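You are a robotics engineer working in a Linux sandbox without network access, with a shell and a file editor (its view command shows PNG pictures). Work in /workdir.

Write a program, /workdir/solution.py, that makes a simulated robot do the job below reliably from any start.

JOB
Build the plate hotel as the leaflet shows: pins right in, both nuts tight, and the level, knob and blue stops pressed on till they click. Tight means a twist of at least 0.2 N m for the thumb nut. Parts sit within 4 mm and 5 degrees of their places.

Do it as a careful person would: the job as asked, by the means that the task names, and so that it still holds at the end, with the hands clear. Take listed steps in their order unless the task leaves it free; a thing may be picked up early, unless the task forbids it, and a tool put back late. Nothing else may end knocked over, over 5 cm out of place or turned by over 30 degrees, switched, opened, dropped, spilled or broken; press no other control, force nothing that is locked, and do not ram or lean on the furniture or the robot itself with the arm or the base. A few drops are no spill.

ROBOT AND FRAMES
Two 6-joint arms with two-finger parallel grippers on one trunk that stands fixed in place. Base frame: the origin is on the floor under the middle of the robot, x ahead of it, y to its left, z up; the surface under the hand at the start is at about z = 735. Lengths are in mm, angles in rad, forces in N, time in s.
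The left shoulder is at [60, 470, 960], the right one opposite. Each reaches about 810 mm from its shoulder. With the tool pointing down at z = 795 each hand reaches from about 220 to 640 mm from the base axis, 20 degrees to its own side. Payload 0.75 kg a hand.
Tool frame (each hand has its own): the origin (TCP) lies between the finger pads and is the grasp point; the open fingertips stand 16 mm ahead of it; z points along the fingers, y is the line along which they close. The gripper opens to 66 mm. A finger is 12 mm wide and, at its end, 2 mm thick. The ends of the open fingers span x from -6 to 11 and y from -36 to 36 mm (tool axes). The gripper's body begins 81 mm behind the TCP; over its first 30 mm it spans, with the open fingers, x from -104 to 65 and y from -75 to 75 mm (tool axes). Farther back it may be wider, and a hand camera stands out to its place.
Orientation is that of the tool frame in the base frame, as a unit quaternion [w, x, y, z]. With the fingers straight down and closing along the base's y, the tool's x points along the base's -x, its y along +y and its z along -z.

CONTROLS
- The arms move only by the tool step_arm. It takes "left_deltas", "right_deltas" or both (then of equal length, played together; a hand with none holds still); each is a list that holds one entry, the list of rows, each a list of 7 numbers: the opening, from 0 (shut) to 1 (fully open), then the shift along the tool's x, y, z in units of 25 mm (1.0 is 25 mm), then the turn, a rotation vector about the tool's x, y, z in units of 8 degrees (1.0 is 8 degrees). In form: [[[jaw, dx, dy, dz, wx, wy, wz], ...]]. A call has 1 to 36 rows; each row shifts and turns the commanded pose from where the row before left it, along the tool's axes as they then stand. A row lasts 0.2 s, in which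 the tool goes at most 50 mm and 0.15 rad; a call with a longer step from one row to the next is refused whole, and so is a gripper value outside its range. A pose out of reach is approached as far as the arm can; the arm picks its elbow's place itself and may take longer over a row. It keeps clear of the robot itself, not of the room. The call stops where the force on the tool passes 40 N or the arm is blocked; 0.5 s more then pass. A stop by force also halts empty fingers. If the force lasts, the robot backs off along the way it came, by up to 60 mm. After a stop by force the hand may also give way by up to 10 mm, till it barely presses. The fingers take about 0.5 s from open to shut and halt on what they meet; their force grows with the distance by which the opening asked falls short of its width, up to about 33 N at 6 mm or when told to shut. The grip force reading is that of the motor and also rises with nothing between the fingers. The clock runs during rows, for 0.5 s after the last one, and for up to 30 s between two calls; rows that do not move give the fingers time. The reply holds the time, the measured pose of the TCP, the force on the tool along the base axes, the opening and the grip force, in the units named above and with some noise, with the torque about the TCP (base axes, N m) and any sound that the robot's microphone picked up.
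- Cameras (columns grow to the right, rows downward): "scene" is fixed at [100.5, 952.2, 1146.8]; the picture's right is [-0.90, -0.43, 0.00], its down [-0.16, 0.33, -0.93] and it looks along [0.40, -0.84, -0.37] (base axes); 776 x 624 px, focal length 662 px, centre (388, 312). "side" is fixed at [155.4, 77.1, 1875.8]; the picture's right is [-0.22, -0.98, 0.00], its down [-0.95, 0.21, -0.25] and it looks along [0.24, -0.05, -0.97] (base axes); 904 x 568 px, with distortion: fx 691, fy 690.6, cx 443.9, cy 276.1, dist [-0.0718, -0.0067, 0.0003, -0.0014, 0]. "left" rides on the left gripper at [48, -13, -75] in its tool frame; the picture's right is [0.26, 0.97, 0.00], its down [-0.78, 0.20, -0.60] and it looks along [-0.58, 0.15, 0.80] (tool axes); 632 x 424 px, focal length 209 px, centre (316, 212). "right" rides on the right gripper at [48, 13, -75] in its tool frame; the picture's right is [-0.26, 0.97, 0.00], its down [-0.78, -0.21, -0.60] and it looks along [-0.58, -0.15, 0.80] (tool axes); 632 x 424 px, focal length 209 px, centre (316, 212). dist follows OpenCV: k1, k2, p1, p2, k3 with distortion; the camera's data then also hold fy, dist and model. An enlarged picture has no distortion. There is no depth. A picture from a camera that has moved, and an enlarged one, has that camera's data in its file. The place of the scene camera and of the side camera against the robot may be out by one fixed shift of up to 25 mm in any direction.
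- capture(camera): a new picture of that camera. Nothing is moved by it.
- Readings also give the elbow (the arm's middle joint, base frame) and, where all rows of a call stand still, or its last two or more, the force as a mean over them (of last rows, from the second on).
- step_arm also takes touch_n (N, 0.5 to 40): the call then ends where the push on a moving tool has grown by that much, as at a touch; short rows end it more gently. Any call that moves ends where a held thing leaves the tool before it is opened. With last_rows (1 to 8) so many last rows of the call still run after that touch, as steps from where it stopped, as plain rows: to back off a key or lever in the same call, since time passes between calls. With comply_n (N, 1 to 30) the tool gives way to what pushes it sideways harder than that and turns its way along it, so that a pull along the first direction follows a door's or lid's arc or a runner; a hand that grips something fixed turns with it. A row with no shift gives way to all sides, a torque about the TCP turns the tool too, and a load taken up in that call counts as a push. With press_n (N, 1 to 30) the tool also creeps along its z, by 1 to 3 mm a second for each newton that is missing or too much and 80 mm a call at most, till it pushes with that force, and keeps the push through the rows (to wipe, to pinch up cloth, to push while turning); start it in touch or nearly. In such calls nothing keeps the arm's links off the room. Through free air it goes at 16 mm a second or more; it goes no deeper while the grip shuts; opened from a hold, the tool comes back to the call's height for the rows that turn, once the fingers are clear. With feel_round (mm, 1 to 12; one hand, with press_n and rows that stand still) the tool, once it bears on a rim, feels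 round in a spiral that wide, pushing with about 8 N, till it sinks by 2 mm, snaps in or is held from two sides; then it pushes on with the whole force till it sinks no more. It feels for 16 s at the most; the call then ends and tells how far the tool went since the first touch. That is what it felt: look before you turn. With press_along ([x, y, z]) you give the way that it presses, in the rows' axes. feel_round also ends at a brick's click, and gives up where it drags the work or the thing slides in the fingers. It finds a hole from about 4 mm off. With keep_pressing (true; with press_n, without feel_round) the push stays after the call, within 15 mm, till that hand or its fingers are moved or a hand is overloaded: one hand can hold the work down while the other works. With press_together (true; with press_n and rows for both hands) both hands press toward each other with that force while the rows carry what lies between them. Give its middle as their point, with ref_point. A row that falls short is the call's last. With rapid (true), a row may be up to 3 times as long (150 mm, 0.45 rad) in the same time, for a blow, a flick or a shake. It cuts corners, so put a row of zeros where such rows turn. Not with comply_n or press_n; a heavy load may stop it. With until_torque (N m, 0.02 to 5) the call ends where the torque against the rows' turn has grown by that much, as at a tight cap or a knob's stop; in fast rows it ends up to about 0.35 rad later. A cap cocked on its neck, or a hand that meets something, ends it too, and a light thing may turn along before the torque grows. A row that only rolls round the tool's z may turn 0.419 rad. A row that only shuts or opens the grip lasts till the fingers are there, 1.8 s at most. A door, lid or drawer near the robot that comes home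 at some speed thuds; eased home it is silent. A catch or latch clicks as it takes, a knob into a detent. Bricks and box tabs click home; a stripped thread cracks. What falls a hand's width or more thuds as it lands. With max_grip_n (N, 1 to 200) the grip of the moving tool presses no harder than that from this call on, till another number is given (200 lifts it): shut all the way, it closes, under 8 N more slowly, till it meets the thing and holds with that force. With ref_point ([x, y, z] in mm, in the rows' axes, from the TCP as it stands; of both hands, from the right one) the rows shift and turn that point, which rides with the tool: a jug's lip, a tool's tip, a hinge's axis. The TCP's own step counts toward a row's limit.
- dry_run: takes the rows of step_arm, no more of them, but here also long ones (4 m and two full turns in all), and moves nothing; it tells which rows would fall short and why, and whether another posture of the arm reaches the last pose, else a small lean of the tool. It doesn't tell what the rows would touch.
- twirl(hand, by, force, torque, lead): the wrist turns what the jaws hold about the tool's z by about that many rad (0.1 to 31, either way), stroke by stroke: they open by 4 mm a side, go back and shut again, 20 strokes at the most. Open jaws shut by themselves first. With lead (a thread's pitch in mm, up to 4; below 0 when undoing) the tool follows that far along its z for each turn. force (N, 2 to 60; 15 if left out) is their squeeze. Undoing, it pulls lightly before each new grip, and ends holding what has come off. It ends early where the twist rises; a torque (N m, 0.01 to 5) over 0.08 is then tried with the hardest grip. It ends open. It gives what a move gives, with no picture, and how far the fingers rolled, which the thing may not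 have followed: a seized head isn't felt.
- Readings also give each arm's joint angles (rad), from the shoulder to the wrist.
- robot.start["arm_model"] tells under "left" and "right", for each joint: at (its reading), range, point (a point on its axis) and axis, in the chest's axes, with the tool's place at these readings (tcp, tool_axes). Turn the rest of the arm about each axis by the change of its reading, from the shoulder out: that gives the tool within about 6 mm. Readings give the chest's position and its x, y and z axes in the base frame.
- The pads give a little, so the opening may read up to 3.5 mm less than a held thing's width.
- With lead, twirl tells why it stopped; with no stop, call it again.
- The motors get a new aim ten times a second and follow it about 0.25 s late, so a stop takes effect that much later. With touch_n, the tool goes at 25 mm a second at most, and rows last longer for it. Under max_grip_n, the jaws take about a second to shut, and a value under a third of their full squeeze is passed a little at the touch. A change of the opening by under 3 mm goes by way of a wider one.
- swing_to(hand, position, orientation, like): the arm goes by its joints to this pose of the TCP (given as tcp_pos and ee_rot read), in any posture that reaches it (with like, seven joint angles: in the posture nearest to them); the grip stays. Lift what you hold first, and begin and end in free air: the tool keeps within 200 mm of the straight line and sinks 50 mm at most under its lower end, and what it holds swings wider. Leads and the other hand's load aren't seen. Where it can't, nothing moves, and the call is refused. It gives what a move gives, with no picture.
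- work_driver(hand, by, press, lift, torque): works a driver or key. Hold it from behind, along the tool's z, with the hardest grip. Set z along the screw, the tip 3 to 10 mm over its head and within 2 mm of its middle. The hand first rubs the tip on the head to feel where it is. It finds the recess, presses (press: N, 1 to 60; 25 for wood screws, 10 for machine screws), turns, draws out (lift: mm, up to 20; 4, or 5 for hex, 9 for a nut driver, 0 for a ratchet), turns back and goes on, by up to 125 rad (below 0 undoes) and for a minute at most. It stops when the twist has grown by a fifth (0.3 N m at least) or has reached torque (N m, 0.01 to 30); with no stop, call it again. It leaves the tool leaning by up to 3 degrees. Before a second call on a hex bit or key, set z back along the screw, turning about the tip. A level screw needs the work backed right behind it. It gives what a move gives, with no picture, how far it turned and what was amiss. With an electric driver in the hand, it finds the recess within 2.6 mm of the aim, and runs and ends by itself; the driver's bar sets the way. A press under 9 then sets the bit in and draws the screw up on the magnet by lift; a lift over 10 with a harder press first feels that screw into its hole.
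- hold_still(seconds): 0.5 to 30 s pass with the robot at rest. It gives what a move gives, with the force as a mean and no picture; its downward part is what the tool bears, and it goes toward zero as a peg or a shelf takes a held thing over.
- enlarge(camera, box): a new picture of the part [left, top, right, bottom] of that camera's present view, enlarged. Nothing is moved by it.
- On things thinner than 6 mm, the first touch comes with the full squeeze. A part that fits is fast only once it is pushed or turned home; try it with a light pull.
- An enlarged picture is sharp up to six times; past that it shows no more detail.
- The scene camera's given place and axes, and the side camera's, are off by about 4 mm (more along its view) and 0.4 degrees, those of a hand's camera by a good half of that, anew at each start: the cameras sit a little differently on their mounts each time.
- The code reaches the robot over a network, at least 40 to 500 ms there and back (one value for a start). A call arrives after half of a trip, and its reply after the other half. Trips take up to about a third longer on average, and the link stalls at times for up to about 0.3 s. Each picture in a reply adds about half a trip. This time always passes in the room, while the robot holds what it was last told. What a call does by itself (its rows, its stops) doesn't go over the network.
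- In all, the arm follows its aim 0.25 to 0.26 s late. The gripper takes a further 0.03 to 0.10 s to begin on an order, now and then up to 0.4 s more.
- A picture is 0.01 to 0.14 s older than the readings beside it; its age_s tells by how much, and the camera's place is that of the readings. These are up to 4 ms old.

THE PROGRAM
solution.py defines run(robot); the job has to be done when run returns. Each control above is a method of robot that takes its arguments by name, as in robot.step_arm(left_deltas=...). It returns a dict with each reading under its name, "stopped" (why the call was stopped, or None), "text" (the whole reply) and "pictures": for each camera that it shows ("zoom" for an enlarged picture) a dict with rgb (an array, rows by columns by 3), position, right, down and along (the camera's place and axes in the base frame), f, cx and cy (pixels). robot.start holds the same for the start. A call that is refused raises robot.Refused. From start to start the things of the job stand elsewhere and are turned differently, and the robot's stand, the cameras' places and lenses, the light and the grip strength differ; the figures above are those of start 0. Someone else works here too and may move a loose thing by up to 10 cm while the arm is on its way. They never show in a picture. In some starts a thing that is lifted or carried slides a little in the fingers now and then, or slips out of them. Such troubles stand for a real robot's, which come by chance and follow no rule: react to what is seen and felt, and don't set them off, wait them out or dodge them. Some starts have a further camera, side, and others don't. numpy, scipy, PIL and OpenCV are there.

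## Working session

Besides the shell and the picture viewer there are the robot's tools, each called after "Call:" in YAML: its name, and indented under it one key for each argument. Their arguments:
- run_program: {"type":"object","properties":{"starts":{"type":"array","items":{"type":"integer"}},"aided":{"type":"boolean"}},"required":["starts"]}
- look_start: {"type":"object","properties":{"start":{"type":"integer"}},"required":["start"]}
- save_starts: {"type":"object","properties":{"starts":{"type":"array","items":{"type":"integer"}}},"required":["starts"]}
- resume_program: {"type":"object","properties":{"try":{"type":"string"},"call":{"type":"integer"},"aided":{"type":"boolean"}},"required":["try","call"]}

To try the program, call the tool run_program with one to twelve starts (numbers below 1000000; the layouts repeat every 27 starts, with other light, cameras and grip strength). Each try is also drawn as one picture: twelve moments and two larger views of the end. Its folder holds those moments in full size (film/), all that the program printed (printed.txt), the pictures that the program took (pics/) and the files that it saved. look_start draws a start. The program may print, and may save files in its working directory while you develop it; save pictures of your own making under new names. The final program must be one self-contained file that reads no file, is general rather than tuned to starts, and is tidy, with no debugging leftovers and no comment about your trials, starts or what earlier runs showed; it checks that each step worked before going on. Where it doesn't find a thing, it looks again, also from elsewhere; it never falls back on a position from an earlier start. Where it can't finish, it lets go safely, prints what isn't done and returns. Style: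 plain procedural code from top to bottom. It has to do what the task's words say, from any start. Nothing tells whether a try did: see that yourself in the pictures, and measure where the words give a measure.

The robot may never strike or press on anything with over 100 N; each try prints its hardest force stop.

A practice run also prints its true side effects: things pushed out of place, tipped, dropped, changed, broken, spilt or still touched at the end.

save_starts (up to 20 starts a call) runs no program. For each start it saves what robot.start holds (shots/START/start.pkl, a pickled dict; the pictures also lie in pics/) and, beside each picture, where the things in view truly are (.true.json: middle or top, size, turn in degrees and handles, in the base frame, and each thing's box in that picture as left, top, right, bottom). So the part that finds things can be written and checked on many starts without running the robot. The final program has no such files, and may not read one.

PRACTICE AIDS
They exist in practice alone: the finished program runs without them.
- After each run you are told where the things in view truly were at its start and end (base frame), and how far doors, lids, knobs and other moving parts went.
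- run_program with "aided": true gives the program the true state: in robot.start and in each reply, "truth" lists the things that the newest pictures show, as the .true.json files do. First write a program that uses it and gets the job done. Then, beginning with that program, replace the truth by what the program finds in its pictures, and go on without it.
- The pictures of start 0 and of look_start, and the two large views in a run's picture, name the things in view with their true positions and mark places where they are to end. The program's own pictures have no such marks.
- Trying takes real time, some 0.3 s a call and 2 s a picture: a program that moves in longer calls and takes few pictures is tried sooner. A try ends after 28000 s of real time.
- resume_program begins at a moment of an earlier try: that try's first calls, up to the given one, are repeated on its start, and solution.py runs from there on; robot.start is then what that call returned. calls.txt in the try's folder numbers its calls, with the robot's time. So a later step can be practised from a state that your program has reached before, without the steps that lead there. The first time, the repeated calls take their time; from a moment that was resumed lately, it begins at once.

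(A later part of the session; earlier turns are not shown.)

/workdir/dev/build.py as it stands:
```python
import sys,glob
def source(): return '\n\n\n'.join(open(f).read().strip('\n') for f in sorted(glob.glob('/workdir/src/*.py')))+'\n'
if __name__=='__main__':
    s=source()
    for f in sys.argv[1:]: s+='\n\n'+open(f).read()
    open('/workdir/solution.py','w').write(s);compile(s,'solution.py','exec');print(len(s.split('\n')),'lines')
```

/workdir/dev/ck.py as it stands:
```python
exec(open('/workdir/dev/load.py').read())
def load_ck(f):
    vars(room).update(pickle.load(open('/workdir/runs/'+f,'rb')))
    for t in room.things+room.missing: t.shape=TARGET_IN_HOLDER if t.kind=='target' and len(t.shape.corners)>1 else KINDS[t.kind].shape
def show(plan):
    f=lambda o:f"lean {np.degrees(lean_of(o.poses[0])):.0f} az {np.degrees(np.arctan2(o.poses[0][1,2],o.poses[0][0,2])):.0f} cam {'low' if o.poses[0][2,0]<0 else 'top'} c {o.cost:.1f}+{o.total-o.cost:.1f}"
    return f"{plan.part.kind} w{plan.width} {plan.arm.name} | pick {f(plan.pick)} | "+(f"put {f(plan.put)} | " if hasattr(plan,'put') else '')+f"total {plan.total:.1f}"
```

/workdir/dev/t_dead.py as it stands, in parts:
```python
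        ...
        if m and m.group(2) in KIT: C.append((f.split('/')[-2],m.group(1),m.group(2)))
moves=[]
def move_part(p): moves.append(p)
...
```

```bash
cd /workdir; sed -i 's/^moves=\[\]/moves=[]\ndef press_in_again(p): pass\nif len(sys.argv)>3: C=[c for c in C if c[2] in sys.argv[3].split(",")]/' dev/t_dead.py; (python dev/t_dead.py 1 150 stop > /tmp/d1.txt 2>&1 &) ; python dev/t_dead.py 2 150 nest,post,level,target > /tmp/d2.txt 2>&1; sleep 8; cat /tmp/d1.txt /tmp/d2.txt | cut -c1-200; python - <<'E'
import re,glob,numpy as np
out=[];n=0
for f in sorted(glob.glob('/workdir/runs/0[345]*/log.txt')):
    L=open(f).read()
    if 'TEST DROP' in L or 'SURVEY' not in L: continue
    n+=1;plan=None;slip=False
    for l in L.split('\n'):
        m=re.search(r'PLAN (ASIDE )?(\w+)@\[(.*?)\]',l)
        if m: plan=(m.group(2),np.array([float(v) for v in m.group(3).split()]));slip=False
        if 'GRASP True' in l: slip=True
        m=re.search(r'FOUND (\w+) \[(.*?)\]',l)
        if m and plan and not slip and m.group(1)==plan[0]:
            p=np.array([float(v) for v in m.group(2).split()])[:2]
            if np.linalg.norm(p-plan[1])>20: out.append(f"{f.split('/')[-2].replace('_start','/')} {l.split()[0]} {plan[0]} {plan[1]}->{p}")
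            plan=None
print(n);print('\n'.join(out))
E
```

```text
DEAD 052_start142 838 stop [ 774. -385.] -> [ 840. -451.] foot [457. -30.] picks 0 1.5
DEAD 045_start115 643 stop [ 774. -384.] -> [ 819. -303.] foot [458. -30.] picks 0 1.7
DEAD 047_start128 950 stop [662.  86.] -> [605.  30.] foot [444. -28.] picks 0 1.1
clear 046_start121 673 stop [ 737. -208.] -> [ 746. -138.] foot [455. -24.] picks 0 1.9
DEAD 046_start120 1003 stop [ 715. -223.] -> [ 764. -234.] foot [456. -32.] picks 0 0.9
DEAD 051_start137 807 stop [606. 213.] -> [703. 228.] foot [406. -82.] picks 0 1.2
DEAD 051_start135 1037 stop [ 654. -166.] -> [648. -98.] foot [435. -34.] picks 0 1.8
DEAD 046_start120 972 stop [ 715. -223.] -> [ 747. -166.] foot [456. -32.] picks 0 1.6
DEAD 052_start147 900 stop [ 718. -223.] -> [ 771. -219.] foot [457. -33.] picks 0 1.0
DEAD 046_start120 795 stop [ 715. -223.] -> [ 754. -190.] foot [455. -32.] picks 0 1.7
DEAD 045_start115 811 stop [ 774. -384.] -> [ 812. -439.] foot [459. -30.] picks 0 0.9
DEAD 046_start124 712 stop [ 673. -179.] -> [ 702. -108.] foot [399. -80.] picks 0 1.0
DEAD 051_start134 790 stop [ 633. -111.] -> [674. -70.] foot [407.  17.] picks 0 1.3
124 {'stop': 124}
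clear 047_start131 638 nest [312. 216.] -> [395. 231.] foot [449. -37.] picks 133 2.1
clear 052_start142 667 nest [334. 225.] -> [430. 227.] foot [458. -29.] picks 133 2.1
DEAD 052_start143 907 post [ 758. -477.] -> [ 755. -391.] foot [457. -29.] picks 0 0.6
DEAD 045_start111 908 post [ 758. -223.] -> [ 787. -154.] foot [482. -26.] picks 0 0.7
DEAD 052_start149 1062 target [ 692. -519.] -> [ 781. -544.] foot [456. -81.] picks 0 0.2
DEAD 047_start132 852 level [677. 522.] -> [645. 438.] foot [404.  21.] picks 0 1.3
DEAD 047_start132 852 level [677. 522.] -> [743. 502.] foot [404.  21.] picks 0 0.9
DEAD 051_start139 1013 post [ 647. -159.] -> [ 722. -121.] foot [454. -33.] picks 0 0.7
DEAD 045_start111 908 post [ 758. -223.] -> [ 733. -175.] foot [482. -26.] picks 0 0.6
DEAD 046_start121 644 nest [334. 390.] -> [415. 416.] foot [454. -24.] picks 152 2.3
DEAD 052_start145 955 post [ 765. -331.] -> [ 826. -299.] foot [402. -33.] picks 0 0.7
DEAD 046_start123 1328 post [ 720. -458.] -> [ 783. -461.] foot [451. -31.] picks 0 0.6
568 {'nest': 353, 'post': 88, 'level': 61, 'target': 66}
80
036/65 [77 bar [291. -56.]->[351. -95.]
040/100 [128 nut [ 515. -168.]->[ 418. -169.]
040/101 [490 bar [ 532. -354.]->[ 194. -255.]
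044/106 [43 upright [ 487. -335.]->[ 487. -386.]
044/107 [873 nest [293. 269.]->[292. 238.]
044/108 [1035 stop [644. 424.]->[623. 368.]
045/112 [213 bar [266. -45.]->[ 288. -139.]
045/113 [908 level [536. 418.]->[546. 477.]
045/114 [624 nest [ 302. -228.]->[ 394. -232.]
046/121 [66 upright [ 487. -384.]->[ 560. -403.]
046/123 [942 knob [581. 401.]->[553. 348.]
047/126 [44 upright [439. 313.]->[413. 405.]
051/139 [643 nest [327. 445.]->[363. 484.]
052/146 [101 bar [293. -56.]->[371.   9.]
052/147 [223 bar [266. -19.]->[290. -69.]
```

```bash
cd /workdir; python dev/build.py; python /tmp/unused.py | head -2 | cut -c1-100; awk 'length>120' solution.py | wc -l; cp -r src keep/src_055; cp solution.py keep/solution_055.py
```

```text
2603 lines
undefined set()
['    """How well each pixel fits each class of colour, judged against the blue of the table."""', '
0
```

Call:
run_program:
  starts: [158,159,160,161,162,163,164,165]

```text
start 158: the program ran to its end; ended at 2001 s after 1137 calls; force stops 0; side effects: none; picture: runs/055_start158/film.png
truly, at the start (base frame, mm): hotel foot middle [455.0, -30.0, 762.0], turned -90.0 degrees; slotted upright middle [490.0, 260.0, 747.0], turned 7.0 degrees; locking pin middle [295.0, 109.0, 743.0], turned -95.0 degrees; plate nest middle [313.0, 221.0, 755.0], turned -89.0 degrees; plate nest middle [393.0, 437.0, 755.0], turned 85.0 degrees; slotted upright middle [531.0, -323.0, 747.0], turned 179.0 degrees; locking pin middle [304.0, -164.0, 743.0], turned -74.0 degrees; plate nest middle [342.0, -268.0, 755.0], turned -84.0 degrees; plate nest middle [379.0, -463.0, 755.0], turned 38.0 degrees; tie bar middle [295.0, -46.0, 746.0], turned -71.0 degrees; target post middle [665.0, -456.0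, 764.0], turned 25.0 degrees; camera target middle [529.0, -471.0, 771.0], turned 7.0 degrees; thumb nut middle [582.0, 185.0, 744.0], turned -60.0 degrees; plate stop middle [629.0, 219.0, 744.0], turned -150.0 degrees; plate stop middle [560.0, 245.0, 744.0], turned 7.0 degrees; thumb nut middle [659.0, -173.0, 744.0], turned 68.0 degrees
truly, at the end (base frame, mm): hotel foot middle [455.0, -30.0, 762.0], turned -90.0 degrees; slotted upright middle [524.0, 30.0, 853.0], turned -90.0 degrees; locking pin middle [514.0, 29.0, 768.0], turned -88.0 degrees; plate nest middle [436.0, 30.0, 886.0], turned -90.0 degrees; plate nest middle [437.0, 30.0, 816.0], turned -90.0 degrees; slotted upright middle [524.0, -90.0, 853.0], turned -90.0 degrees; locking pin middle [514.0, -90.0, 768.0], turned -89.0 degrees; plate nest middle [436.0, -90.0, 886.0], turned -90.0 degrees; plate nest middle [437.0, -90.0, 816.0], turned -90.0 degrees; tie bar middle [528.0, -30.0, 945.0], turned -90.0 degrees; target post middle [396.0, -168.0, 778.0], turned 90.0 degrees; camera target middle [396.0, -168.0, 823.0], turned 90.0 degrees; thumb nut middle [527.0, 30.0, 953.0], turned -51.0 degrees; plate stop middle [361.0, 30.0, 903.0], turned 173.0 degrees; plate stop middle [362.0, 30.0, 833.0], turned -68.0 degrees; thumb nut middle [527.0, -90.0, 953.0], turned 28.0 degrees
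The plate hotel is built.

start 159: the program ran to its end; ended at 1871 s after 989 calls; force stops 0; side effects: none; picture: runs/055_start159/film.png
truly, at the start (base frame, mm): hotel foot middle [405.0, 20.0, 762.0], turned -90.0 degrees; slotted upright middle [435.0, 329.0, 747.0], turned 0.0 degrees; locking pin middle [324.0, 227.0, 743.0], turned -64.0 degrees; plate nest middle [300.0, 319.0, 755.0], turned -86.0 degrees; plate nest middle [295.0, 496.0, 755.0], turned -18.0 degrees; slotted upright middle [418.0, -299.0, 747.0], turned -180.0 degrees; locking pin middle [223.0, -161.0, 743.0], turned -91.0 degrees; plate nest middle [278.0, -277.0, 755.0], turned 83.0 degrees; plate nest middle [280.0, -471.0, 755.0], turned 22.0 degrees; tie bar middle [228.0, 24.0, 746.0], turned -68.0 degrees; target post middle [477.0, -456.0, 764.0], turned -58.0 degrees; camera target middle [533.0, -357.0, 771.0], turned 34.0 degrees; thumb nut middle [546.0, 215.0, 744.0], turned -85.0 degrees; plate stop middle [542.0, 268.0, 744.0], turned -32.0 degrees; plate stop middle [547.0, 354.0, 744.0], turned 9.0 degrees; thumb nut middle [617.0, -155.0, 744.0], turned -123.0 degrees
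truly, at the end (base frame, mm): hotel foot middle [440.0, -22.0, 762.0], turned -89.0 degrees; slotted upright middle [507.0, 39.0, 853.0], turned -89.0 degrees; locking pin middle [498.0, 39.0, 768.0], turned -87.0 degrees; plate nest middle [419.0, 36.0, 886.0], turned -89.0 degrees; plate nest middle [420.0, 37.0, 816.0], turned -89.0 degrees; slotted upright middle [510.0, -80.0, 853.0], turned -89.0 degrees; locking pin middle [501.0, -80.0, 768.0], turned -90.0 degrees; plate nest middle [423.0, -83.0, 816.0], turned -89.0 degrees; plate nest middle [421.0, -83.0, 886.0], turned -89.0 degrees; tie bar middle [512.0, -21.0, 945.0], turned -89.0 degrees; target post middle [383.0, -161.0, 778.0], turned -89.0 degrees; camera target middle [383.0, -161.0, 823.0], turned 91.0 degrees; thumb nut middle [510.0, 39.0, 953.0], turned 144.0 degrees; plate stop middle [344.0, 35.0, 903.0], turned -77.0 degrees; plate stop middle [345.0, 35.0, 833.0], turned -36.0 degrees; thumb nut middle [513.0, -80.0, 953.0], turned -175.0 degrees
The plate hotel is built.

start 160: the program ran to its end; ended at 1525 s after 995 calls; force stops 0; side effects: none; picture: runs/055_start160/film.png
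truly, at the start (base frame, mm): hotel foot middle [455.0, -30.0, 762.0], turned -90.0 degrees; slotted upright middle [478.0, 299.0, 747.0], turned 6.0 degrees; locking pin middle [297.0, 132.0, 743.0], turned -113.0 degrees; plate nest middle [325.0, 225.0, 755.0], turned -90.0 degrees; plate nest middle [319.0, 346.0, 755.0], turned -82.0 degrees; slotted upright middle [485.0, -339.0, 747.0], turned 180.0 degrees; locking pin middle [276.0, -203.0, 743.0], turned -90.0 degrees; plate nest middle [692.0, -156.0, 755.0], turned 159.0 degrees; plate nest middle [344.0, -418.0, 755.0], turned -90.0 degrees; tie bar middle [260.0, -5.0, 746.0], turned 103.0 degrees; target post middle [403.0, -268.0, 764.0], turned 104.0 degrees; camera target middle [569.0, -469.0, 771.0], turned -5.0 degrees; thumb nut middle [591.0, 172.0, 744.0], turned 129.0 degrees; plate stop middle [638.0, 222.0, 744.0], turned -72.0 degrees; plate stop middle [629.0, 291.0, 744.0], turned -56.0 degrees; thumb nut middle [554.0, -258.0, 744.0], turned 77.0 degrees
truly, at the end (base frame, mm): hotel foot middle [455.0, -30.0, 762.0], turned -90.0 degrees; slotted upright middle [524.0, 30.0, 853.0], turned -90.0 degrees; locking pin middle [515.0, 29.0, 768.0], turned -88.0 degrees; plate nest middle [437.0, 29.0, 816.0], turned -90.0 degrees; plate nest middle [435.0, 30.0, 886.0], turned -90.0 degrees; slotted upright middle [524.0, -90.0, 853.0], turned -90.0 degrees; locking pin middle [514.0, -90.0, 768.0], turned -92.0 degrees; plate nest middle [435.0, -90.0, 886.0], turned -90.0 degrees; plate nest middle [437.0, -89.0, 816.0], turned -90.0 degrees; tie bar middle [526.0, -30.0, 945.0], turned 90.0 degrees; target post middle [395.0, -168.0, 778.0], turned 90.0 degrees; camera target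 middle [396.0, -168.0, 823.0], turned 90.0 degrees; thumb nut middle [527.0, 29.0, 953.0], turned 151.0 degrees; plate stop middle [360.0, 30.0, 903.0], turned -118.0 degrees; plate stop middle [362.0, 30.0, 833.0], turned -115.0 degrees; thumb nut middle [527.0, -90.0, 953.0], turned -49.0 degrees
The plate hotel is built.

start 161: the program ran to its end; ended at 1655 s after 1051 calls; force stops 0; side effects: none; picture: runs/055_start161/film.png
truly, at the start (base frame, mm): hotel foot middle [405.0, 20.0, 762.0], turned -90.0 degrees; slotted upright middle [432.0, 352.0, 747.0], turned -5.0 degrees; locking pin middle [258.0, 156.0, 743.0], turned -85.0 degrees; plate nest middle [289.0, 268.0, 755.0], turned -94.0 degrees; plate nest middle [296.0, 433.0, 755.0], turned 158.0 degrees; slotted upright middle [443.0, -284.0, 747.0], turned 179.0 degrees; locking pin middle [236.0, -138.0, 743.0], turned -91.0 degrees; plate nest middle [294.0, -223.0, 755.0], turned -89.0 degrees; plate nest middle [314.0, -417.0, 755.0], turned 151.0 degrees; tie bar middle [240.0, 29.0, 746.0], turned -80.0 degrees; target post middle [649.0, -222.0, 764.0], turned -104.0 degrees; camera target middle [519.0, -337.0, 771.0], turned -15.0 degrees; thumb nut middle [545.0, 262.0, 744.0], turned 75.0 degrees; plate stop middle [555.0, 186.0, 744.0], turned -5.0 degrees; plate stop middle [517.0, 322.0, 744.0], turned -92.0 degrees; thumb nut middle [578.0, -96.0, 744.0], turned -138.0 degrees
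truly, at the end (base frame, mm): hotel foot middle [405.0, 20.0, 762.0], turned -90.0 degrees; slotted upright middle [474.0, 80.0, 853.0], turned -90.0 degrees; locking pin middle [464.0, 79.0, 768.0], turned -89.0 degrees; plate nest middle [386.0, 80.0, 886.0], turned -90.0 degrees; plate nest middle [387.0, 79.0, 816.0], turned -90.0 degrees; slotted upright middle [474.0, -40.0, 853.0], turned -90.0 degrees; locking pin middle [465.0, -40.0, 768.0], turned -89.0 degrees; plate nest middle [386.0, -40.0, 886.0], turned -90.0 degrees; plate nest middle [387.0, -40.0, 816.0], turned -90.0 degrees; tie bar middle [477.0, 19.0, 945.0], turned -89.0 degrees; target post middle [345.0, -118.0, 778.0], turned -90.0 degrees; camera target middle [345.0, -117.0, 823.0], turned 90.0 degrees; thumb nut middle [477.0, 80.0, 953.0], turned -79.0 degrees; plate stop middle [311.0, 79.0, 904.0], turned 129.0 degrees; plate stop middle [312.0, 79.0, 834.0], turned 44.0 degrees; thumb nut middle [477.0, -40.0, 953.0], turned 165.0 degrees
The plate hotel is built.

start 162: the program ran to its end; ended at 2115 s after 1151 calls; force stops 0; side effects: none; picture: runs/055_start162/film.png
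truly, at the start (base frame, mm): hotel foot middle [496.0, 23.0, 762.0], turned 0.0 degrees; slotted upright middle [485.0, 379.0, 747.0], turned 0.0 degrees; locking pin middle [395.0, 165.0, 743.0], turned -81.0 degrees; plate nest middle [350.0, 304.0, 755.0], turned 75.0 degrees; plate nest middle [342.0, 467.0, 755.0], turned -63.0 degrees; slotted upright middle [487.0, -219.0, 747.0], turned -177.0 degrees; locking pin middle [255.0, -59.0, 743.0], turned -90.0 degrees; plate nest middle [319.0, -156.0, 755.0], turned -83.0 degrees; plate nest middle [365.0, -389.0, 755.0], turned -15.0 degrees; tie bar middle [266.0, 68.0, 746.0], turned -113.0 degrees; target post middle [609.0, -380.0, 764.0], turned -157.0 degrees; camera target middle [675.0, -259.0, 771.0], turned -3.0 degrees; thumb nut middle [627.0, 176.0, 744.0], turned 24.0 degrees; plate stop middle [621.0, 338.0, 744.0], turned -179.0 degrees; plate stop middle [645.0, 428.0, 744.0], turned -71.0 degrees; thumb nut middle [588.0, -141.0, 744.0], turned 70.0 degrees
truly, at the end (base frame, mm): hotel foot middle [443.0, -30.0, 762.0], turned -91.0 degrees; slotted upright middle [513.0, 28.0, 853.0], turned -91.0 degrees; locking pin middle [503.0, 29.0, 768.0], turned -90.0 degrees; plate nest middle [426.0, 31.0, 816.0], turned -91.0 degrees; plate nest middle [424.0, 31.0, 886.0], turned -91.0 degrees; slotted upright middle [510.0, -91.0, 853.0], turned -91.0 degrees; locking pin middle [501.0, -90.0, 768.0], turned -93.0 degrees; plate nest middle [423.0, -89.0, 816.0], turned -91.0 degrees; plate nest middle [422.0, -89.0, 886.0], turned -91.0 degrees; tie bar middle [514.0, -31.0, 945.0], turned 89.0 degrees; target post middle [380.0, -166.0, 778.0], turned -91.0 degrees; camera target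 middle [380.0, -166.0, 823.0], turned 90.0 degrees; thumb nut middle [516.0, 28.0, 953.0], turned -11.0 degrees; plate stop middle [351.0, 33.0, 833.0], turned 31.0 degrees; plate stop middle [349.0, 33.0, 903.0], turned -126.0 degrees; thumb nut middle [513.0, -91.0, 953.0], turned 51.0 degrees
The plate hotel is built.

start 163: the program ran to its end; ended at 1608 s after 923 calls; force stops 0; side effects: none; picture: runs/055_start163/film.png
truly, at the start (base frame, mm): hotel foot middle [405.0, 20.0, 762.0], turned -90.0 degrees; slotted upright middle [442.0, 319.0, 747.0], turned -5.0 degrees; locking pin middle [226.0, 148.0, 743.0], turned -106.0 degrees; plate nest middle [287.0, 248.0, 755.0], turned -90.0 degrees; plate nest middle [313.0, 506.0, 755.0], turned 3.0 degrees; slotted upright middle [449.0, -278.0, 747.0], turned -179.0 degrees; locking pin middle [229.0, -118.0, 743.0], turned -76.0 degrees; plate nest middle [280.0, -272.0, 755.0], turned -75.0 degrees; plate nest middle [313.0, -473.0, 755.0], turned 134.0 degrees; tie bar middle [202.0, 11.0, 746.0], turned -83.0 degrees; target post middle [581.0, 73.0, 764.0], turned 78.0 degrees; camera target middle [590.0, -393.0, 771.0], turned 13.0 degrees; thumb nut middle [584.0, 134.0, 744.0], turned 9.0 degrees; plate stop middle [586.0, 336.0, 744.0], turned -46.0 degrees; plate stop middle [505.0, 379.0, 744.0], turned -52.0 degrees; thumb nut middle [572.0, -139.0, 744.0], turned 177.0 degrees
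truly, at the end (base frame, mm): hotel foot middle [406.0, 20.0, 762.0], turned -90.0 degrees; slotted upright middle [474.0, 80.0, 853.0], turned -90.0 degrees; locking pin middle [464.0, 79.0, 768.0], turned -89.0 degrees; plate nest middle [386.0, 79.0, 886.0], turned -90.0 degrees; plate nest middle [387.0, 79.0, 816.0], turned -90.0 degrees; slotted upright middle [474.0, -40.0, 853.0], turned -90.0 degrees; locking pin middle [465.0, -39.0, 768.0], turned -92.0 degrees; plate nest middle [386.0, -39.0, 886.0], turned -90.0 degrees; plate nest middle [387.0, -40.0, 816.0], turned -90.0 degrees; tie bar middle [477.0, 20.0, 945.0], turned -89.0 degrees; target post middle [581.0, 73.0, 764.0], turned 78.0 degrees; camera target middle [590.0, -393.0, 771.0], turned 13.0 degrees; thumb nut middle [477.0, 80.0, 953.0], turned 27.0 degrees; plate stop middle [311.0, 79.0, 903.0], turned 17.0 degrees; plate stop middle [312.0, 80.0, 833.0], turned -99.0 degrees; thumb nut middle [477.0, -40.0, 953.0], turned 154.0 degrees
Not done: post and the steps after it.

start 164: the program ran to its end; ended at 1713 s after 1044 calls; force stops 0; side effects: none; picture: runs/055_start164/film.png
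truly, at the start (base frame, mm): hotel foot middle [405.0, -80.0, 762.0], turned -90.0 degrees; slotted upright middle [456.0, 214.0, 747.0], turned 8.0 degrees; locking pin middle [224.0, 45.0, 743.0], turned -104.0 degrees; plate nest middle [293.0, 202.0, 755.0], turned -72.0 degrees; plate nest middle [296.0, 378.0, 755.0], turned 104.0 degrees; slotted upright middle [428.0, -373.0, 747.0], turned 180.0 degrees; locking pin middle [248.0, -231.0, 743.0], turned -90.0 degrees; plate nest middle [282.0, -325.0, 755.0], turned -82.0 degrees; plate nest middle [286.0, -483.0, 755.0], turned -61.0 degrees; tie bar middle [222.0, -91.0, 746.0], turned -110.0 degrees; target post middle [489.0, -574.0, 764.0], turned -27.0 degrees; camera target middle [517.0, -513.0, 771.0], turned 12.0 degrees; thumb nut middle [600.0, -59.0, 744.0], turned -81.0 degrees; plate stop middle [600.0, 217.0, 744.0], turned -34.0 degrees; plate stop middle [532.0, 196.0, 744.0], turned -17.0 degrees; thumb nut middle [545.0, -297.0, 744.0], turned 114.0 degrees
truly, at the end (base frame, mm): hotel foot middle [405.0, -80.0, 762.0], turned -90.0 degrees; slotted upright middle [474.0, -20.0, 853.0], turned -90.0 degrees; locking pin middle [465.0, -21.0, 768.0], turned -88.0 degrees; plate nest middle [385.0, -21.0, 886.0], turned -90.0 degrees; plate nest middle [387.0, -20.0, 816.0], turned -90.0 degrees; slotted upright middle [474.0, -140.0, 853.0], turned -90.0 degrees; locking pin middle [464.0, -139.0, 768.0], turned -91.0 degrees; plate nest middle [385.0, -139.0, 886.0], turned -90.0 degrees; plate nest middle [387.0, -140.0, 816.0], turned -90.0 degrees; tie bar middle [476.0, -81.0, 945.0], turned -90.0 degrees; target post middle [345.0, -218.0, 778.0], turned 90.0 degrees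; camera target middle [346.0, -217.0, 823.0], turned 90.0 degrees; thumb nut middle [477.0, -21.0, 953.0], turned 129.0 degrees; plate stop middle [310.0, -21.0, 903.0], turned -140.0 degrees; plate stop middle [312.0, -20.0, 833.0], turned -37.0 degrees; thumb nut middle [477.0, -140.0, 953.0], turned 110.0 degrees
The plate hotel is built.

start 165: the program ran to its end; ended at 1690 s after 1036 calls; force stops 0; side effects: none; picture: runs/055_start165/film.png
truly, at the start (base frame, mm): hotel foot middle [455.0, -30.0, 762.0], turned -90.0 degrees; slotted upright middle [485.0, 281.0, 747.0], turned 6.0 degrees; locking pin middle [278.0, 101.0, 743.0], turned -68.0 degrees; plate nest middle [334.0, 262.0, 755.0], turned -82.0 degrees; plate nest middle [365.0, 478.0, 755.0], turned 88.0 degrees; slotted upright middle [478.0, -333.0, 747.0], turned 178.0 degrees; locking pin middle [270.0, -159.0, 743.0], turned -100.0 degrees; plate nest middle [324.0, -268.0, 755.0], turned -100.0 degrees; plate nest middle [344.0, -476.0, 755.0], turned -36.0 degrees; tie bar middle [272.0, -45.0, 746.0], turned -109.0 degrees; target post middle [743.0, -216.0, 764.0], turned -5.0 degrees; camera target middle [568.0, -467.0, 771.0], turned -13.0 degrees; thumb nut middle [621.0, 176.0, 744.0], turned -64.0 degrees; plate stop middle [574.0, 201.0, 744.0], turned -4.0 degrees; plate stop middle [565.0, 267.0, 744.0], turned -21.0 degrees; thumb nut middle [590.0, -247.0, 744.0], turned 53.0 degrees
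truly, at the end (base frame, mm): hotel foot middle [455.0, -30.0, 762.0], turned -90.0 degrees; slotted upright middle [524.0, 29.0, 853.0], turned -90.0 degrees; locking pin middle [514.0, 29.0, 768.0], turned -89.0 degrees; plate nest middle [435.0, 29.0, 886.0], turned -90.0 degrees; plate nest middle [437.0, 29.0, 816.0], turned -90.0 degrees; slotted upright middle [524.0, -90.0, 853.0], turned -90.0 degrees; locking pin middle [515.0, -90.0, 768.0], turned -89.0 degrees; plate nest middle [435.0, -89.0, 886.0], turned -90.0 degrees; plate nest middle [437.0, -90.0, 816.0], turned -90.0 degrees; tie bar middle [526.0, -31.0, 945.0], turned 91.0 degrees; target post middle [395.0, -168.0, 778.0], turned 90.0 degrees; camera target middle [395.0, -168.0, 823.0], turned 90.0 degrees; thumb nut middle [527.0, 29.0, 953.0], turned -81.0 degrees; plate stop middle [360.0, 29.0, 903.0], turned -110.0 degrees; plate stop middle [362.0, 29.0, 833.0], turned 82.0 degrees; thumb nut middle [527.0, -90.0, 953.0], turned 14.0 degrees
The plate hotel is built.
```

```bash
cd /workdir && ls runs | tail -12 && cat runs/055_start163/printed.txt | tail -5 && wc -l runs/055_start163/calls.txt && ls runs/055_start163/pics | head -30 && cat src/m_site.py
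```

```text
053_start155
053_start156
053_start157
054_start134
055_start158
055_start159
055_start160
055_start161
055_start162
055_start163
055_start164
055_start165
Not done: post and the steps after it.
923 runs/055_start163/calls.txt
000_left.json
000_left.png
000_right.json
000_right.png
000_scene.json
000_scene.png
000_side.json
000_side.png
004_zoom.json
004_zoom.png
005_zoom.json
005_zoom.png
008_zoom.json
008_zoom.png
009_zoom.json
009_zoom.png
012_zoom.json
012_zoom.png
013_zoom.json
013_zoom.png
016_zoom.json
016_zoom.png
017_zoom.json
017_zoom.png
020_zoom.json
020_zoom.png
021_zoom.json
021_zoom.png
025_zoom.json
025_zoom.png
# ---------------------------------------------------------------- making room
# The hands can build the hotel only with its front toward them, and cannot reach behind its tower.

SITE, NEAR_SITE = [pose(rot_z(-pi / 2), (x, -30, TABLE)) for x in (440, 398)]
LAG = 0.11
PLATE = make_shape([box(-165, 165, -100, 100, 0, 55, 8)])
TOWER = make_shape([box(-90, 90, 55, 95, 0, 240, 8)])
SHELVES = make_shape([box(-110, 110, -105, 55, 0, 165, 8)])


def stands_well(foot, site):
    miss = twist_of(inv(site) @ place(foot))
    return abs(miss[0]) < 75 and -60 < miss[1] < 35 and abs(miss[5]) < 0.12


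def way_of(foot, site):
    """The poses by which the foot is drawn near, then to the middle, and then turned.

    The turn ends LAG beyond the site, since the soft arms trail by that much.
    """
    T, way = place(foot), []
    beyond = site @ pose(rot_z(np.copysign(LAG, yaw_of(inv(T) @ site))))
    stops = [T, pose(T[:3, :3], (site[0, 3], *T[1:3, 3])), pose(T[:3, :3], (*site[:2, 3], T[2, 3])), site, beyond]
    for A, B in zip(stops, stops[1:]) if not stands_well(foot, site) else ():
        move = twist_of(inv(A) @ B)
        count = int(max(norm(move[:3]) / 15, norm(move[3:]) / 0.1))
        way += [blend(A, B, (k + 1) / count) for k in range(count)]
    return way


def loose_parts():
    """The parts that may be moved about on the table, the largest first."""
    return sorted((t for t in room.things if t.kind in KIT and t.kind not in ("foot", "leaflet", "target")
                   and t.parent is None), key=lambda t: -np.prod(t.shape.hi - t.shape.lo))


def can_be_taken(part, site):
    """Whether a hand that reaches the part's seat will get at the part when its turn comes."""
    hands = {"post": ["right"], "level": ["left"]}.get(part.kind, ["left", "right"])
    built = {"upright": [], **dict.fromkeys(("pin", "bar", "nut", "knob"), [TOWER])}.get(part.kind, [TOWER, SHELVES])
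    obstacles = gather([(shape, site) for shape in [KINDS["foot"].shape] + built]
                       + [body_of(t) for t in room.things if t.kind in ("stand", "leaflet", "target")])
    return any(plan.arm.name in hands for plan in all_picks(part, obstacles, 2.7))


def put_aside(part, lies_badly):
    """Takes the part to a free spot where it does not lie badly. False if there is no way to."""
    obstacles = all_but([part])
    picks = best_picks(part, obstacles)
    spots = (spot for spot in free_spots(part) if picks and not lies_badly(lying_at(part, spot)))
    plans = filter(None, (complete(picks, with_put, spot, obstacles) for spot in itertools.islice(spots, 150)))
    plans = by_cost(itertools.islice(plans, 3))
    if plans:
        move_part(plans[0])
    return bool(plans)


def clear_around(parts, site):
    """Moves one neighbour away from these parts."""
    near = gather([body_of(part) for part in parts])

    def distance(other):
        return gap([body_of(other)], near, 90)
    return any(put_aside(other, lambda t: distance(t) < 90 or not can_be_taken(t, site))
               for other in sorted(loose_parts(), key=distance) if other not in parts and distance(other) < 90)


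def hauls_for(arm, foot, way):
    """The grips on the foot by which the arm can follow the start of the way."""
    found = []
    for grip, width in grips_of("foot"):
        path = []
        for T in [place(foot) @ grip @ shift(0, 0, -BACK_OFF)] + [T @ grip for T in [place(foot)] + way[:12]]:
            q = joints_for(arm, T)
            if q is None or awkwardness(q) > 0.9 or (path and np.abs(q - path[-1]).max() > 0.6):
                break
            path.append(q)
        if len(path) > 2 and lean_of(grip) < radians(55):
            found.append(Record(arm=arm, grip=grip, width=width, opening=width + SPARE, path=path,
                                point=apply(grip, PAD), letdowns=letdowns_at(place(foot) @ grip)))
    return found


def plan_haul(foot, way, obstacles):
    """A grip for each hand, far apart, with which both follow the way for long; or none."""
    def merit(pair):
        lever = min(norm(pair[0].point - pair[1].point), 220)
        shallow = sum(hand.point[2] < 22 for hand in pair)
        return min(len(hand.path) - 2 for hand in pair) * lever ** 2 * (lever > 100) / (
            1 + 3 * shallow + sum(0.3 * lean_of(hand.grip) ** 2 + 2 * hand.letdowns for hand in pair))

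    def is_clear(pair):
        for angles in zip(*[hand.path for hand in pair]):
            left, right = [arm_bodies(hand.arm, q, hand.opening) for hand, q in zip(pair, angles)]
            if gap(left, gather(right), 25) < 25 or gap(left[:4] + right[:4], obstacles, 8) < 8:
                return False
        return True
    pairs = sorted(itertools.product(*[hauls_for(arm, foot, way) for arm in room.arms]), key=merit, reverse=True)
    return next((pair for pair in pairs if merit(pair) > 0 and is_clear(pair)), ())


def haul(foot, hands):
    """Grips the foot with both hands and slides it over the table."""
    park(hands[1].arm)
    holding = list(itertools.takewhile(lambda hand: reach_for(hand, foot, hand.grip, hand.path[0]), hands))
    if len(holding) == 2:
        count = min(len(hand.path) for hand in hands)
        paths = [np.linspace(a, b, 3)[1:] for hand in hands
                 for a, b in zip([hand.arm.q] + hand.path[2:count], hand.path[2:count])]
        play([(hand.arm, aims_for(hand.arm, path)) for hand, path in zip(hands, np.reshape(paths, (2, -1, 6)))])
        for hand in hands:
            relax(hand.arm)
        now, own = [apply(place(hand.arm.tool), PAD) for hand in hands], [hand.point for hand in hands]
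        R = rot_z(np.arctan2(*(now[1] - now[0])[1::-1]) - np.arctan2(*(own[1] - own[0])[1::-1]))
        set_on_table(foot, pose(R, (*(np.mean(now, 0) - R @ np.mean(own, 0))[:2], TABLE)), 5)
    room.letdowns += [place(foot) @ hand.grip for hand in hands[:len(holding) + 1] if not holds(hand.arm, hand.width)]
    for hand in holding:
        let_go(hand.arm, hand.opening)
    if not look_at(hands[0].arm, foot):
        look_again(hands[0].arm, foot)


def make_room(foot, site):
    """Brings the foot to where it can be worked on, and first every part out of its way and into reach.

    If a part is hemmed in behind the foot, the foot is drawn nearer.
    """
    def lies_badly(part, margin=22):
        return gap([body_of(part)], swept, margin) < margin or not can_be_taken(part, site if way else place(foot))
    for _ in range(60):
        if not look_for(["foot"]):
            return False
        way = way_of(foot, site)
        hands = plan_haul(foot, way, all_but([foot]))
        wanted = hands or plan_haul(foot, way, all_but([foot] + loose_parts()))
        swept = gather([(PLATE, T) for T in way] + [body for hand in wanted for q in hand.path
                                                    for body in arm_bodies(hand.arm, q, hand.opening)[:4]])
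        strays = [part for part in loose_parts() if lies_badly(part, 8)]
        if any(put_aside(part, lies_badly) for part in strays):
            continue
        hemmed_in = [part for part in strays if not best_picks(part, all_but([part]))]
        if hands:
            haul(foot, hands)
        elif not (hemmed_in and clear_around(hemmed_in, place(foot))):
            if hemmed_in and site is SITE:
                make_room(foot, NEAR_SITE)
            break
    foot.site = place(foot)
    return stands_well(foot, SITE)
```

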